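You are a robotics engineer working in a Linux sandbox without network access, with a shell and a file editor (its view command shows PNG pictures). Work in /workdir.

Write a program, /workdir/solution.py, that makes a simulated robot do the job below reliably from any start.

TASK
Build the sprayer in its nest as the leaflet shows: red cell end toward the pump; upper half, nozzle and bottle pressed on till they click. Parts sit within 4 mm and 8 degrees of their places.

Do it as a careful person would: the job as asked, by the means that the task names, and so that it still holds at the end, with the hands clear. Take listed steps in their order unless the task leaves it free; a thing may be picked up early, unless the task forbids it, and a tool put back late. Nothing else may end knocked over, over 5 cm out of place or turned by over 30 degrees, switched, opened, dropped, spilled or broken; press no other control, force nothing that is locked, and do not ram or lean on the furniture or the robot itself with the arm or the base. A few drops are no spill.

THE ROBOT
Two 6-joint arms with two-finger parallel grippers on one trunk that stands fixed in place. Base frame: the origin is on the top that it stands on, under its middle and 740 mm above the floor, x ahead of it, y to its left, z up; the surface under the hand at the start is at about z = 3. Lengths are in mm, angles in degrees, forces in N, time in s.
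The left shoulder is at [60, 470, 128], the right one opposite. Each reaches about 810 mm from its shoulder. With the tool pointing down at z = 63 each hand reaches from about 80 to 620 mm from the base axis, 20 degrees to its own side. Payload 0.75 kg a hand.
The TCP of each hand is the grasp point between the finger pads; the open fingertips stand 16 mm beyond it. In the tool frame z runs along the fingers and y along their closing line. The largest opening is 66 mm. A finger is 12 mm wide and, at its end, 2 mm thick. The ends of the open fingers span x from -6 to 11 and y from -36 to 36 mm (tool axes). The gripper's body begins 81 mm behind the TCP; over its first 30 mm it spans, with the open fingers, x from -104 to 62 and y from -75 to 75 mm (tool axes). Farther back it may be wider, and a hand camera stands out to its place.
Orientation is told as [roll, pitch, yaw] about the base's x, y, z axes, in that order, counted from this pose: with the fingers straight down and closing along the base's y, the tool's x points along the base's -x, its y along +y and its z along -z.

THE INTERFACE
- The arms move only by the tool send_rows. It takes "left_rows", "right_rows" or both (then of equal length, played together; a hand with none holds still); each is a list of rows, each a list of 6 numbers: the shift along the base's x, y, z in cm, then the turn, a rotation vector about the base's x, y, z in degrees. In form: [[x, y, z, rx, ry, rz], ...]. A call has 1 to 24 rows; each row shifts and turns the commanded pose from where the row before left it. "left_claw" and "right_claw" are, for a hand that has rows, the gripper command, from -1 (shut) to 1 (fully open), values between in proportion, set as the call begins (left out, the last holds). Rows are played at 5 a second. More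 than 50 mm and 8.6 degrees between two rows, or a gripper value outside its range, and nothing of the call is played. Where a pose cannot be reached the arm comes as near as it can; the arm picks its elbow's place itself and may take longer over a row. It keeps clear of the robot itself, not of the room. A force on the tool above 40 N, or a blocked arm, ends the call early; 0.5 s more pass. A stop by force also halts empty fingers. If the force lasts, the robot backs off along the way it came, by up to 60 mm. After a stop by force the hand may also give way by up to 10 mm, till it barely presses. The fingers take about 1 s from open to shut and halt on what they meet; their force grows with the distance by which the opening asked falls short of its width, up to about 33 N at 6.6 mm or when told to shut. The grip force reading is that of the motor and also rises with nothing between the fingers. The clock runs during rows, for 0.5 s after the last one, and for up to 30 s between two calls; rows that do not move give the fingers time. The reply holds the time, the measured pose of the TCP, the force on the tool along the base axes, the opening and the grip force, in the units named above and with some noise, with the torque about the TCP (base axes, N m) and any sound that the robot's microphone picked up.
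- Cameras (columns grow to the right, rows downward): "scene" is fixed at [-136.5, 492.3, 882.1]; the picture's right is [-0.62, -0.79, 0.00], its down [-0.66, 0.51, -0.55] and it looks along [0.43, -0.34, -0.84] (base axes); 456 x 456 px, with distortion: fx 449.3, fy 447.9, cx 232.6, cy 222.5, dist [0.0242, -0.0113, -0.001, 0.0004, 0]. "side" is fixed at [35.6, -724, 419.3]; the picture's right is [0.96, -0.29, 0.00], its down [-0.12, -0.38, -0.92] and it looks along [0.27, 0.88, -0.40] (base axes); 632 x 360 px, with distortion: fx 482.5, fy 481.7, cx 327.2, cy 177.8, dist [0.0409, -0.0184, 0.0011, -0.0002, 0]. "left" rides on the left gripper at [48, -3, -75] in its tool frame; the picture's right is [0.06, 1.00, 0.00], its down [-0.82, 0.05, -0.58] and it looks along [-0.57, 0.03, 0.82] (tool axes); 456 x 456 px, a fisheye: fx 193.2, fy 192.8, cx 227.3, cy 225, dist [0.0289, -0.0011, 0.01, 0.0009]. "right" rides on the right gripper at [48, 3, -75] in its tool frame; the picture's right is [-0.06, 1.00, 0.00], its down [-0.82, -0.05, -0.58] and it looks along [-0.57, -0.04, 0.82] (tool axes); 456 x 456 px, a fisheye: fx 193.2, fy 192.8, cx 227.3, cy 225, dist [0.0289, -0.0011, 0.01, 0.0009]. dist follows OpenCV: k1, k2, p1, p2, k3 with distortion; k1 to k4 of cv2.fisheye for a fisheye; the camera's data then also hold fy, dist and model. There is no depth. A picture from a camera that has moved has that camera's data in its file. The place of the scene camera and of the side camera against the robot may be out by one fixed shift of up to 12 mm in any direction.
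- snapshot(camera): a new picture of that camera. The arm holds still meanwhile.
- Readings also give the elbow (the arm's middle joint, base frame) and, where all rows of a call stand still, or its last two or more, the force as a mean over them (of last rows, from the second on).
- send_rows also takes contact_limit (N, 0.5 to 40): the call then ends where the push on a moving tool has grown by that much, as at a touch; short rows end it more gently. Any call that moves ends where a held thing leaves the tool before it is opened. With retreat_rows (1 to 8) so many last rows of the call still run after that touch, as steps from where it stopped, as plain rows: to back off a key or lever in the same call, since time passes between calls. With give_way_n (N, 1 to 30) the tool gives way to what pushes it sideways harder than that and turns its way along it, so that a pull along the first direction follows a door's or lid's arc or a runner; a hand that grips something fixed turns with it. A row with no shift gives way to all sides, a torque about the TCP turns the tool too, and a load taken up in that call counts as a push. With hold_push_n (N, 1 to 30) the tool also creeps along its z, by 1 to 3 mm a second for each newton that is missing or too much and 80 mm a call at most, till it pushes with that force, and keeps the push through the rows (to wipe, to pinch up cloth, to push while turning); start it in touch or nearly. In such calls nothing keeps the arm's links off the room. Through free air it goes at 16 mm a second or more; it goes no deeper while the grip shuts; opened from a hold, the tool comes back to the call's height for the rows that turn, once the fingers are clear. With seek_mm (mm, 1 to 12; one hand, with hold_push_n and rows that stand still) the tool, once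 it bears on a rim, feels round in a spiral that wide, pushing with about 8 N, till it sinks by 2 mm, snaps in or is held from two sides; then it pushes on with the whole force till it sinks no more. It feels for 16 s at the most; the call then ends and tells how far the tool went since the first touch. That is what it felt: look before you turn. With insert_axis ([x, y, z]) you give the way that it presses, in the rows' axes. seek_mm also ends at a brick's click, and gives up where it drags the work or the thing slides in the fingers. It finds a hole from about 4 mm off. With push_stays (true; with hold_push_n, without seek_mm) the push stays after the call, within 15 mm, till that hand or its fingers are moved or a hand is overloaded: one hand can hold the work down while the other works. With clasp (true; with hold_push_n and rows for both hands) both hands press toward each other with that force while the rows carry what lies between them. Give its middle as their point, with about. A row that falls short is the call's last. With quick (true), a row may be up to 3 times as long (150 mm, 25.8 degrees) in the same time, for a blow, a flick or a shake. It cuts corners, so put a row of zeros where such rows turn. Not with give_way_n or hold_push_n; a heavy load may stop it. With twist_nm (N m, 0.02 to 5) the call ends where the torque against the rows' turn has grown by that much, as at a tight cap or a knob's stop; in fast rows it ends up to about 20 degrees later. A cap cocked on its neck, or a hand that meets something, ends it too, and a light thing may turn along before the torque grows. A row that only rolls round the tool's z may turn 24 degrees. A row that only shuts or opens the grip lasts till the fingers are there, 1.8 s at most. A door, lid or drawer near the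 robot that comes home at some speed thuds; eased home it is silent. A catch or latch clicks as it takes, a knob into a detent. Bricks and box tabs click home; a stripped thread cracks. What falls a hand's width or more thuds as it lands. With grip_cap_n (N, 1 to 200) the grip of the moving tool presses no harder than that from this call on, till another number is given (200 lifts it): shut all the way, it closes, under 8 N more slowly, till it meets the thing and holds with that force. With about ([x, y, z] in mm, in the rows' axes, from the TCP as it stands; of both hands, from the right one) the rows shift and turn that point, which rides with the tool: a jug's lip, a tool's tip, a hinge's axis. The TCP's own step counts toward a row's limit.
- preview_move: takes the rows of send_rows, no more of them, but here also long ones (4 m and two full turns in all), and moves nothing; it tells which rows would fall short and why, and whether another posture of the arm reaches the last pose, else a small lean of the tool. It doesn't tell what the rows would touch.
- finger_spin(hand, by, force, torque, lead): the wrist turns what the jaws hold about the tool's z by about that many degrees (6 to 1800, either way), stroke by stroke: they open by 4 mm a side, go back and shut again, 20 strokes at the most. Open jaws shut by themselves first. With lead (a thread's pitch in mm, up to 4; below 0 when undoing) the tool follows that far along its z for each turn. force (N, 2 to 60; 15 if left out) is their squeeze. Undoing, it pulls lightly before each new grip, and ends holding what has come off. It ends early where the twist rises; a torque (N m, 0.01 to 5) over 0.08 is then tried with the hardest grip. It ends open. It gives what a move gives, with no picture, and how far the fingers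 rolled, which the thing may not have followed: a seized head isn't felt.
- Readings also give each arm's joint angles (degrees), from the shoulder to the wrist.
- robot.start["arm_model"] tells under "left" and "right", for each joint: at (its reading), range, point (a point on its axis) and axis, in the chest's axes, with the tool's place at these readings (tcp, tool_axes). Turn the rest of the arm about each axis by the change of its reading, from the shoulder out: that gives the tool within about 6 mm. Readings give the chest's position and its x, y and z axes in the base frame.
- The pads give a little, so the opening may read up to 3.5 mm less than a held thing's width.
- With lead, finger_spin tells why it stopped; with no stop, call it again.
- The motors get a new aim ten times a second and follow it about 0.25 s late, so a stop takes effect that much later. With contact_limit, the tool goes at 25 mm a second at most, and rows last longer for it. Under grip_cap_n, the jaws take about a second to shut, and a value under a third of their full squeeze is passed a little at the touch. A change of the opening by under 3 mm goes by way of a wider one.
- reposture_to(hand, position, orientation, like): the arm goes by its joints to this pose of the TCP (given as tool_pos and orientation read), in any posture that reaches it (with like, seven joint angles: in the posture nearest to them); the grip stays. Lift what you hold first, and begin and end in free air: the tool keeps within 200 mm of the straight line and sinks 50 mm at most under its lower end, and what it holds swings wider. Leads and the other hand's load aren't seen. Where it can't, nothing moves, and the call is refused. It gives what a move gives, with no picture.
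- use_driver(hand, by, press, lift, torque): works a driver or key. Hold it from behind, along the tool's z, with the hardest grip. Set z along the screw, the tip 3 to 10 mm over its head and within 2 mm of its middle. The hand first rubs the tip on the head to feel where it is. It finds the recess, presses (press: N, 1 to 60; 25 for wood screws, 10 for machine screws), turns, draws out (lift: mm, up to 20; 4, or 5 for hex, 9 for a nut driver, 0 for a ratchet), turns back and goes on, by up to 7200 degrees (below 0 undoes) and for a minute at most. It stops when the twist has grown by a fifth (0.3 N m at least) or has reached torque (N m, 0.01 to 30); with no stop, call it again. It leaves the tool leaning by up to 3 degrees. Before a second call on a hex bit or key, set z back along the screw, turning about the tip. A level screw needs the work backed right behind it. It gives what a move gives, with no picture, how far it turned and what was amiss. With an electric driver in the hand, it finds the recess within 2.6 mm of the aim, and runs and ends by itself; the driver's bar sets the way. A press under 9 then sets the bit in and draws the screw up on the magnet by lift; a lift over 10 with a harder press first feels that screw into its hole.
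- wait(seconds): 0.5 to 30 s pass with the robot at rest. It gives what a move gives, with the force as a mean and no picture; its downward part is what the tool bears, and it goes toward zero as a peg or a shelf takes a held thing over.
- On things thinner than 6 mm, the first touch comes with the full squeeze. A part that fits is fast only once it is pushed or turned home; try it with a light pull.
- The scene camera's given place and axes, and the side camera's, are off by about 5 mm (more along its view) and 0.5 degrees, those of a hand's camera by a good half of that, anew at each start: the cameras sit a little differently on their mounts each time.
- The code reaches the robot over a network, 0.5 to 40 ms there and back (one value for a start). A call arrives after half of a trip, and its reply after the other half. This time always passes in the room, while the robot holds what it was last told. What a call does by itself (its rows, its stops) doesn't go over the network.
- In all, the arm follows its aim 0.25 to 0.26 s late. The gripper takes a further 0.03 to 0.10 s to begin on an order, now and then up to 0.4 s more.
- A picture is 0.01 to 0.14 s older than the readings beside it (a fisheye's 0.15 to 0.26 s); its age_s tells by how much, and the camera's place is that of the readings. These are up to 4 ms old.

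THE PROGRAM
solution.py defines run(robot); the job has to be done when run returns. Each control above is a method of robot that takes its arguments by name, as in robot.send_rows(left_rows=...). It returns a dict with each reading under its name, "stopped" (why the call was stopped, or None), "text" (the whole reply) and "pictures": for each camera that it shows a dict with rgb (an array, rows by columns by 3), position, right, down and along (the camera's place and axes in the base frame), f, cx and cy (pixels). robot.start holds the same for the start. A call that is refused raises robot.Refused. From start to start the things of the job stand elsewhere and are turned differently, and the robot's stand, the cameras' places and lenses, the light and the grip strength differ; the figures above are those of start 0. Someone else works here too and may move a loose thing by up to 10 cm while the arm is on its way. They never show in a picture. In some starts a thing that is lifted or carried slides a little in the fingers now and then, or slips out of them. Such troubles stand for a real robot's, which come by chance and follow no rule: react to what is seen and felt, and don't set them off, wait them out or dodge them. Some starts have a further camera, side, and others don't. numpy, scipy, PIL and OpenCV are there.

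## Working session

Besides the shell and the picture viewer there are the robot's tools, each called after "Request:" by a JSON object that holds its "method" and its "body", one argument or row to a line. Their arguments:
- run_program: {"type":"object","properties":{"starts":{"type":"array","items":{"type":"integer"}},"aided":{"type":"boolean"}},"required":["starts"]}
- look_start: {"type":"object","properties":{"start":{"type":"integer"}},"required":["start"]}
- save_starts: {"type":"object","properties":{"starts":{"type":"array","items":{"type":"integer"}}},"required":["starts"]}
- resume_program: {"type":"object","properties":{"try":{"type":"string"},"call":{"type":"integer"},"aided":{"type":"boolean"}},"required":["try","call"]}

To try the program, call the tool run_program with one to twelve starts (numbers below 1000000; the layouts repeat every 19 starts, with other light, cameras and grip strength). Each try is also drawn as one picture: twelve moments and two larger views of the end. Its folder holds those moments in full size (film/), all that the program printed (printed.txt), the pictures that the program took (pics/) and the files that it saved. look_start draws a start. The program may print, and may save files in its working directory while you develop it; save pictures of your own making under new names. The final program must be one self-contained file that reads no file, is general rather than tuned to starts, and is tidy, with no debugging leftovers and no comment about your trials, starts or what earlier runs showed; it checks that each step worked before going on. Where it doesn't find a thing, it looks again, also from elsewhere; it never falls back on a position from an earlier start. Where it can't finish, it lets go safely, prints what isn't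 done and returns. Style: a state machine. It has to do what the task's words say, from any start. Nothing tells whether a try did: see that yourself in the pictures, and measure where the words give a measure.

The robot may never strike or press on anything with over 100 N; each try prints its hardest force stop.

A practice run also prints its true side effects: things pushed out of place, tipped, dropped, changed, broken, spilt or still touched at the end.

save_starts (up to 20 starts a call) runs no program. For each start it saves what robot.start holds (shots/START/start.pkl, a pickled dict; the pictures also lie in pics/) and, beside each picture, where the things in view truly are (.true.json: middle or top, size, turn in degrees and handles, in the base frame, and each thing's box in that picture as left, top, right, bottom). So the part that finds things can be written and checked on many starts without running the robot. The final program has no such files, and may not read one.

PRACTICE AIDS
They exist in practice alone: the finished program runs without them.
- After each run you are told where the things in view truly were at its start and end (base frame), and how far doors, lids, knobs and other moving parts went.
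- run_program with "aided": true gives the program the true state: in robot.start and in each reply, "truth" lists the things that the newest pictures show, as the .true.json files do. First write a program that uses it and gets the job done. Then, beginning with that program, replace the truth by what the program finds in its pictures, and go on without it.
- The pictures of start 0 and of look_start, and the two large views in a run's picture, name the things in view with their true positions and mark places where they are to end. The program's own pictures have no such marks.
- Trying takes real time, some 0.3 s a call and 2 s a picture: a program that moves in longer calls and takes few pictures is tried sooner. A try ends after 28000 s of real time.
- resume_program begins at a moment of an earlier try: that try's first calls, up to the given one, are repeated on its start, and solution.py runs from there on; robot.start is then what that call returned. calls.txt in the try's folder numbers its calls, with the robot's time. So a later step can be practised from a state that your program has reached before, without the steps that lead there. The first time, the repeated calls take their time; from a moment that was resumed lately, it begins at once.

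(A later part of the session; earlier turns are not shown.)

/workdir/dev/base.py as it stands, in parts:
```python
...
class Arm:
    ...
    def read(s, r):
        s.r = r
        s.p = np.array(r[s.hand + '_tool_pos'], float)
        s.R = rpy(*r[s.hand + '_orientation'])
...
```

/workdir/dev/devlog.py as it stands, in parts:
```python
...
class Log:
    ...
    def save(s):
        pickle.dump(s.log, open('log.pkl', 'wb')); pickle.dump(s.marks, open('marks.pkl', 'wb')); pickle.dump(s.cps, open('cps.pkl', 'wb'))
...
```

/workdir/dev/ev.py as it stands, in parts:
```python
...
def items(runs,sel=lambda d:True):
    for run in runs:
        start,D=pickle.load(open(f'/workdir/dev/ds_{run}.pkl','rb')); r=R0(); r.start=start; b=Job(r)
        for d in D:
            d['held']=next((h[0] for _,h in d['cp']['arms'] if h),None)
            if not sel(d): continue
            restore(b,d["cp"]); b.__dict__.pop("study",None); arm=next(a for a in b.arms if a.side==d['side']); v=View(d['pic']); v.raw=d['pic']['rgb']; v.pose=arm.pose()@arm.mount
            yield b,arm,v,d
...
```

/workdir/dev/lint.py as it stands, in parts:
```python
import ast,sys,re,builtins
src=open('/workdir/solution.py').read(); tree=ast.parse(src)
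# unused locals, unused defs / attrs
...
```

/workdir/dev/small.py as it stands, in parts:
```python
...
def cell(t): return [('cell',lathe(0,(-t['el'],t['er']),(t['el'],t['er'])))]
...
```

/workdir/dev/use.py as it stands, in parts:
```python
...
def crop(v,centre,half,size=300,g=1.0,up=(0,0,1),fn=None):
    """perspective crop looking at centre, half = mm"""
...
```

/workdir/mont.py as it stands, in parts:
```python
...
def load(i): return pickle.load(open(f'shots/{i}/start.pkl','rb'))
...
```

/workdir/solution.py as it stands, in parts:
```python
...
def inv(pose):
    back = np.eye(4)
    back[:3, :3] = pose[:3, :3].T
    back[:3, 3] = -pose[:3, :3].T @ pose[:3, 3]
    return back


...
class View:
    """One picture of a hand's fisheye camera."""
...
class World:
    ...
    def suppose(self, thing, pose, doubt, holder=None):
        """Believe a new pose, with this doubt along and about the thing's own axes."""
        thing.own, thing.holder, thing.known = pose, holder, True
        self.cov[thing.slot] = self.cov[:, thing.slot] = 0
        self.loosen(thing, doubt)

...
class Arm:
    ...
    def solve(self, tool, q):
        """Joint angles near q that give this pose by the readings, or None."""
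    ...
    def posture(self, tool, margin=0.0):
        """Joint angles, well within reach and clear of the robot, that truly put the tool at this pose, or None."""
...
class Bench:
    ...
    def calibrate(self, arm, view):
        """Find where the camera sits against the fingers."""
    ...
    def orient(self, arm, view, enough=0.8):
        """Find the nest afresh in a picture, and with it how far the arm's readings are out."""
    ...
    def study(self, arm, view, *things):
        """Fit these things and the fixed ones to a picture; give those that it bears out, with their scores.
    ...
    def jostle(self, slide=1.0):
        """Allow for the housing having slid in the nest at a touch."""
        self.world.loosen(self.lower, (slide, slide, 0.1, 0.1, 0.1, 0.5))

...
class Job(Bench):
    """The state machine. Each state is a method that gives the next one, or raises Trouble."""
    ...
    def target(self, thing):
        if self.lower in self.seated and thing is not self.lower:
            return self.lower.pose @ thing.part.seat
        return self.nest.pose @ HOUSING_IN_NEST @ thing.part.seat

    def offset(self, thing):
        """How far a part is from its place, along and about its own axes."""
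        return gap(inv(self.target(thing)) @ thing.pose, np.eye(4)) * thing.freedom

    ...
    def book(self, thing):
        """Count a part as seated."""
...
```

View /tmp/cells.png

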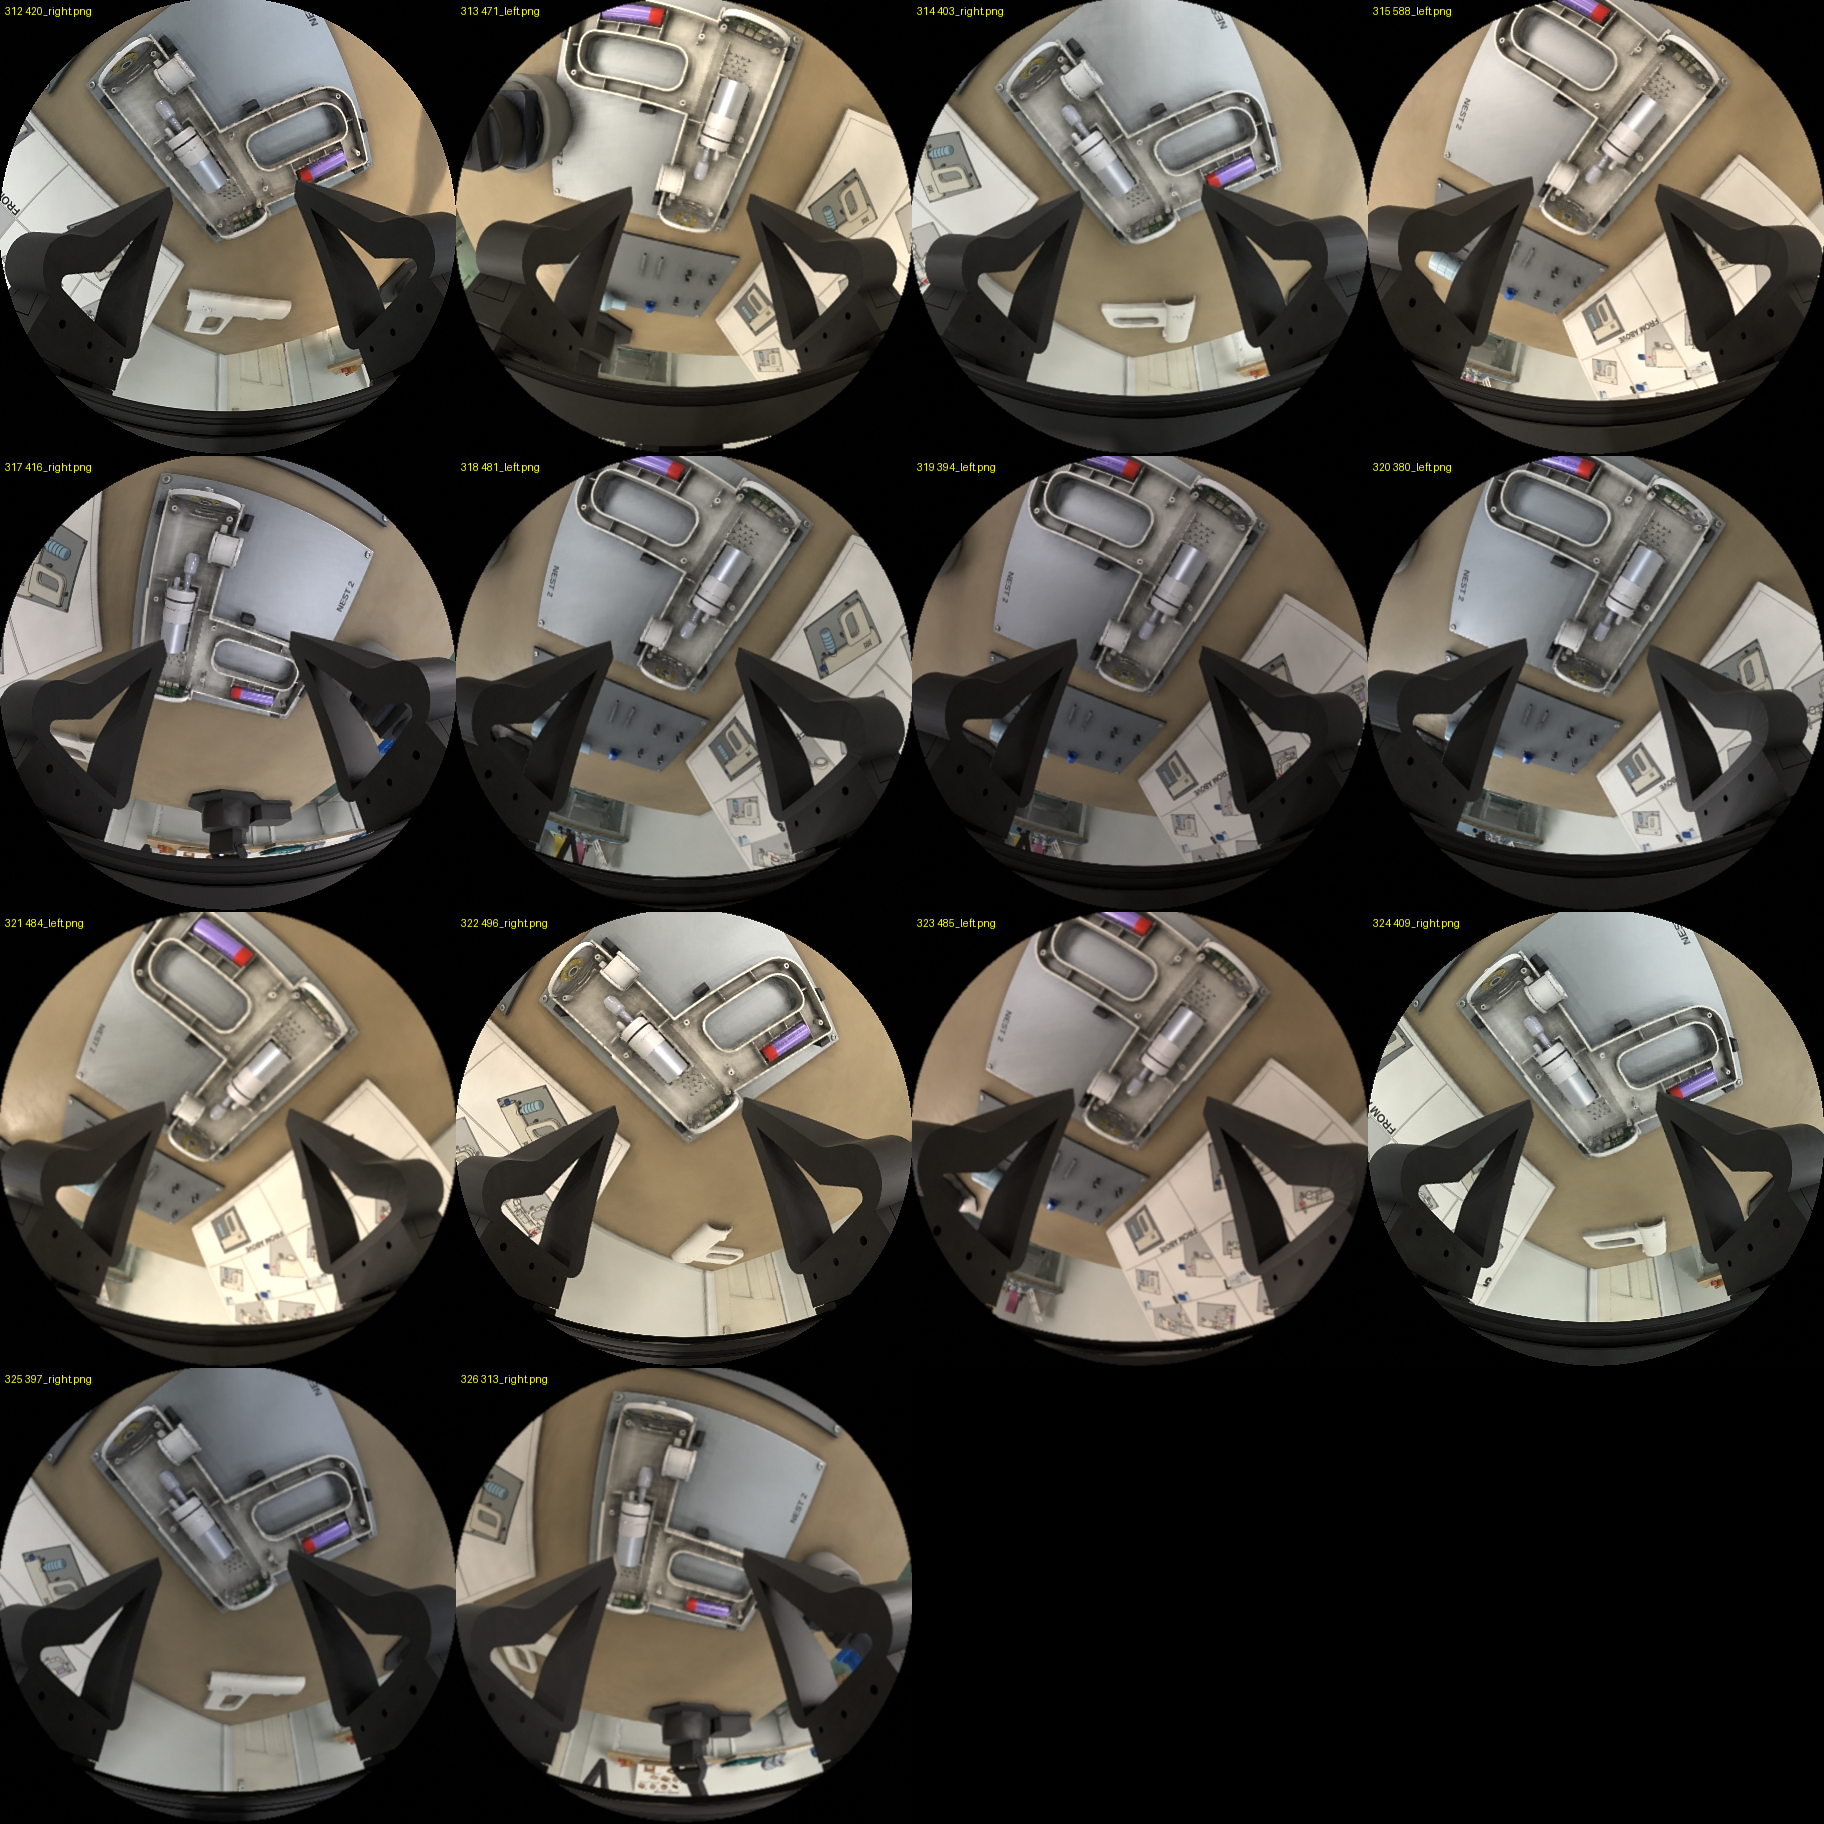

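```bash
cd /workdir && cat > /tmp/meas.py <<'E'
import json,pickle,numpy as np
from PIL import Image
exec(open('/workdir/solution.py').read())
class R0:
    Refused=KeyError
def pic(run,n):
    j=json.load(open('/workdir/runs/%s/pics/%s.json'%(run,n))); j['rgb']=np.array(Image.open('/workdir/runs/%s/pics/%s.png'%(run,n)).convert('RGB')); return j
for run,n in (('078_start322','136_right'),('078_start322','496_right'),('080_start324','409_right'),('080_start324','406_left'),('080_start324','404_left'),('080_start323','485_left'),('080_start325','397_right')):
    try:
        r=R0(); r.start=pickle.load(open('/workdir/shots/322/start.pkl','rb')); b=Job(r)
        arm=b.arms['right' in n]; v=View(pic(run,n))
        tool=v.told@inv(arm.told_mount); q=arm.solve(tool,arm.posture(tool) if arm.posture(tool) is not None else arm.q); arm.q=q
        b.calibrate(arm,v); ok=b.orient(arm,v,0.6)
        b.world.suppose(b.lower,b.target(b.lower),np.full(6,2)); b.book(b.lower)
        for k in range(3):
            b.world.suppose(b.cell,b.target(b.cell) if k==0 else b.cell.pose,(3,3,0.3,1,1,4)); b.jostle(); s=b.study(arm,v,b.cell)
        print(run,n,ok,{t.name:round(x,2) for t,x in s.items()},b.offset(b.cell).round(1),flush=True)
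    except Exception as e: print(run,n,repr(e))
E
timeout 60 python /tmp/meas.py
```

```text
078_start322 136_right KeyError(<__main__.Thing object at 0x7fe44ffd8410>)
078_start322 496_right True {'nest': 0.95, 'lower half': 0.75, 'cell': 0.93} [-1.   0.6 -0.1 -0.  -0.3 -1.3]
080_start324 409_right True {'nest': 0.87, 'lower half': 0.76, 'cell': 1.0} [-2.1  0.9 -0.   0.  -0.   0.7]
080_start324 406_left True {'nest': 0.91, 'lower half': 0.72, 'cell': 0.84} [-6.5  0.9  0.3  0.  -1.1  0.9]
080_start324 404_left True {'nest': 0.8, 'lower half': 0.73, 'cell': 1.0} [-5.8  0.4  2.1  0.  -0.4  0.7]
080_start323 485_left True {'nest': 0.9, 'lower half': 0.72, 'cell': 1.0} [ 0.2  0.2 -0.  -0.   0.   0.8]
080_start325 397_right True {'nest': 0.82, 'lower half': 0.61, 'cell': 1.0} [ 0.8  0.5  0.  -0.   0.   0.1]
```

```bash
cd /workdir && python -c "
from PIL import Image
im=Image.new('RGB',(456*2+900,900))
for i,n in enumerate(('404_left','406_left')): im.paste(Image.open('runs/080_start324/pics/%s.png'%n).convert('RGB'),(456*i,0))
im.paste(Image.open('runs/080_start324/pics/409_right.png').convert('RGB').crop((240,80,390,230)).resize((900,900),Image.LANCZOS),(912,0))
im.paste(Image.open('runs/080_start324/pics/404_left.png').convert('RGB').crop((120,0,300,88)).resize((900,440),Image.LANCZOS),(0,458))
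im.save('/tmp/c324.png')"; md5sum solution.py
```

```text
020e720c3c45a02ce19fa87c49f17437  solution.py
```

View /tmp/c324.png

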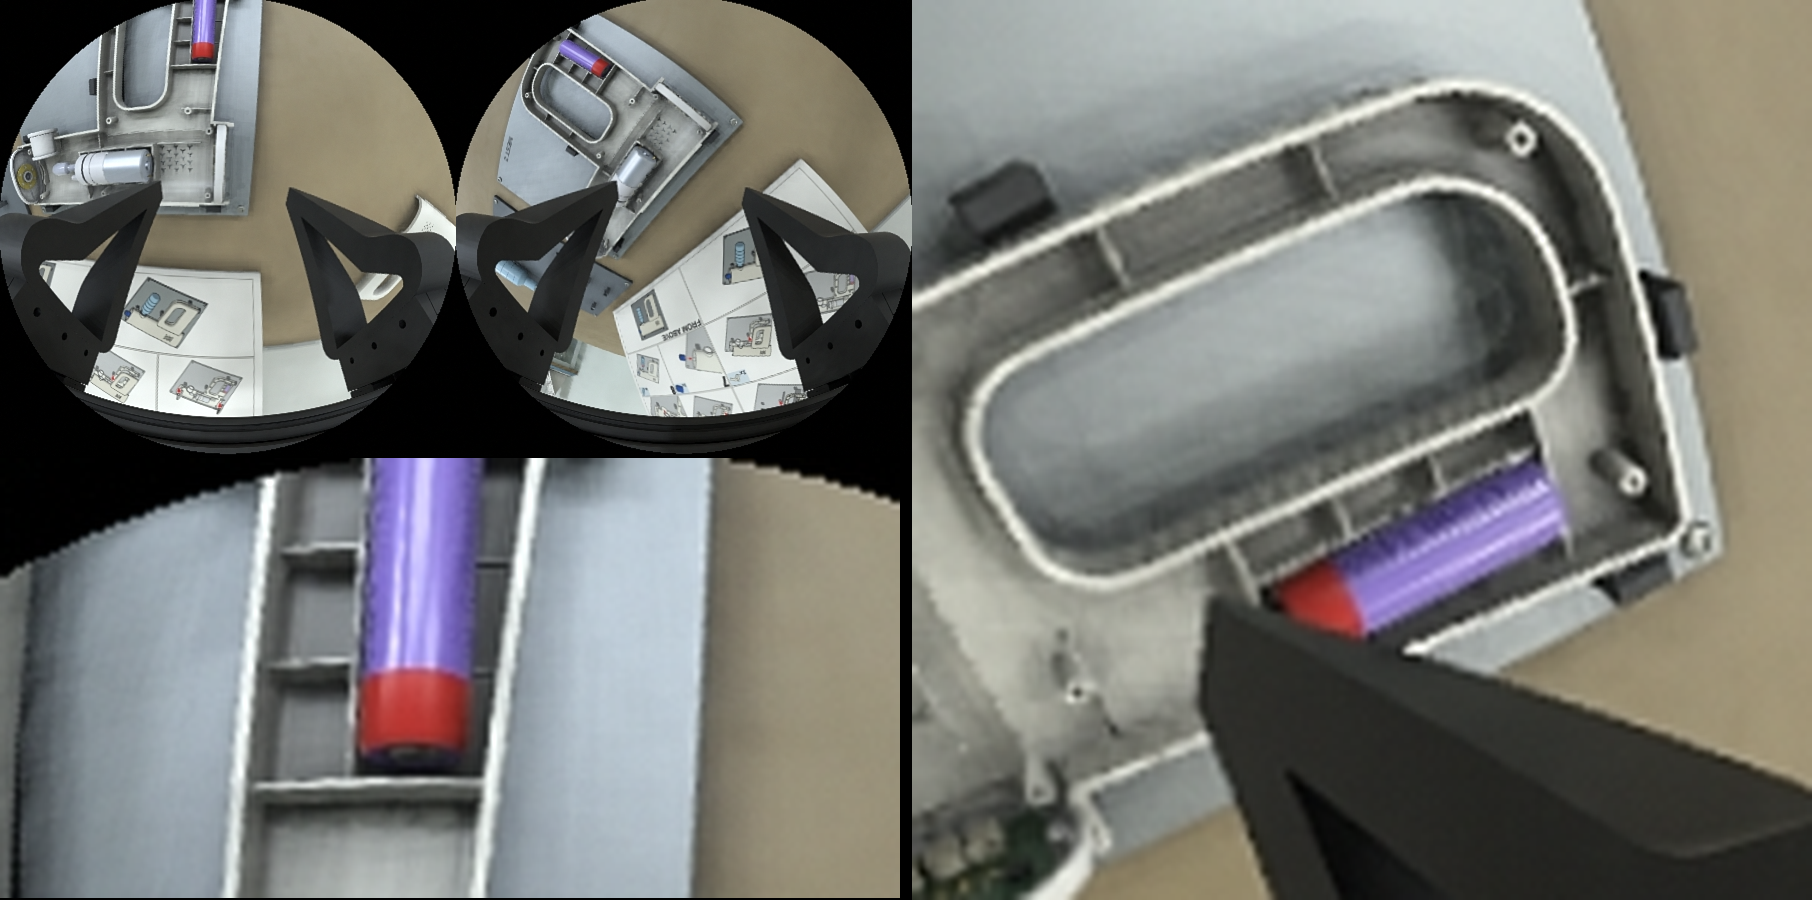

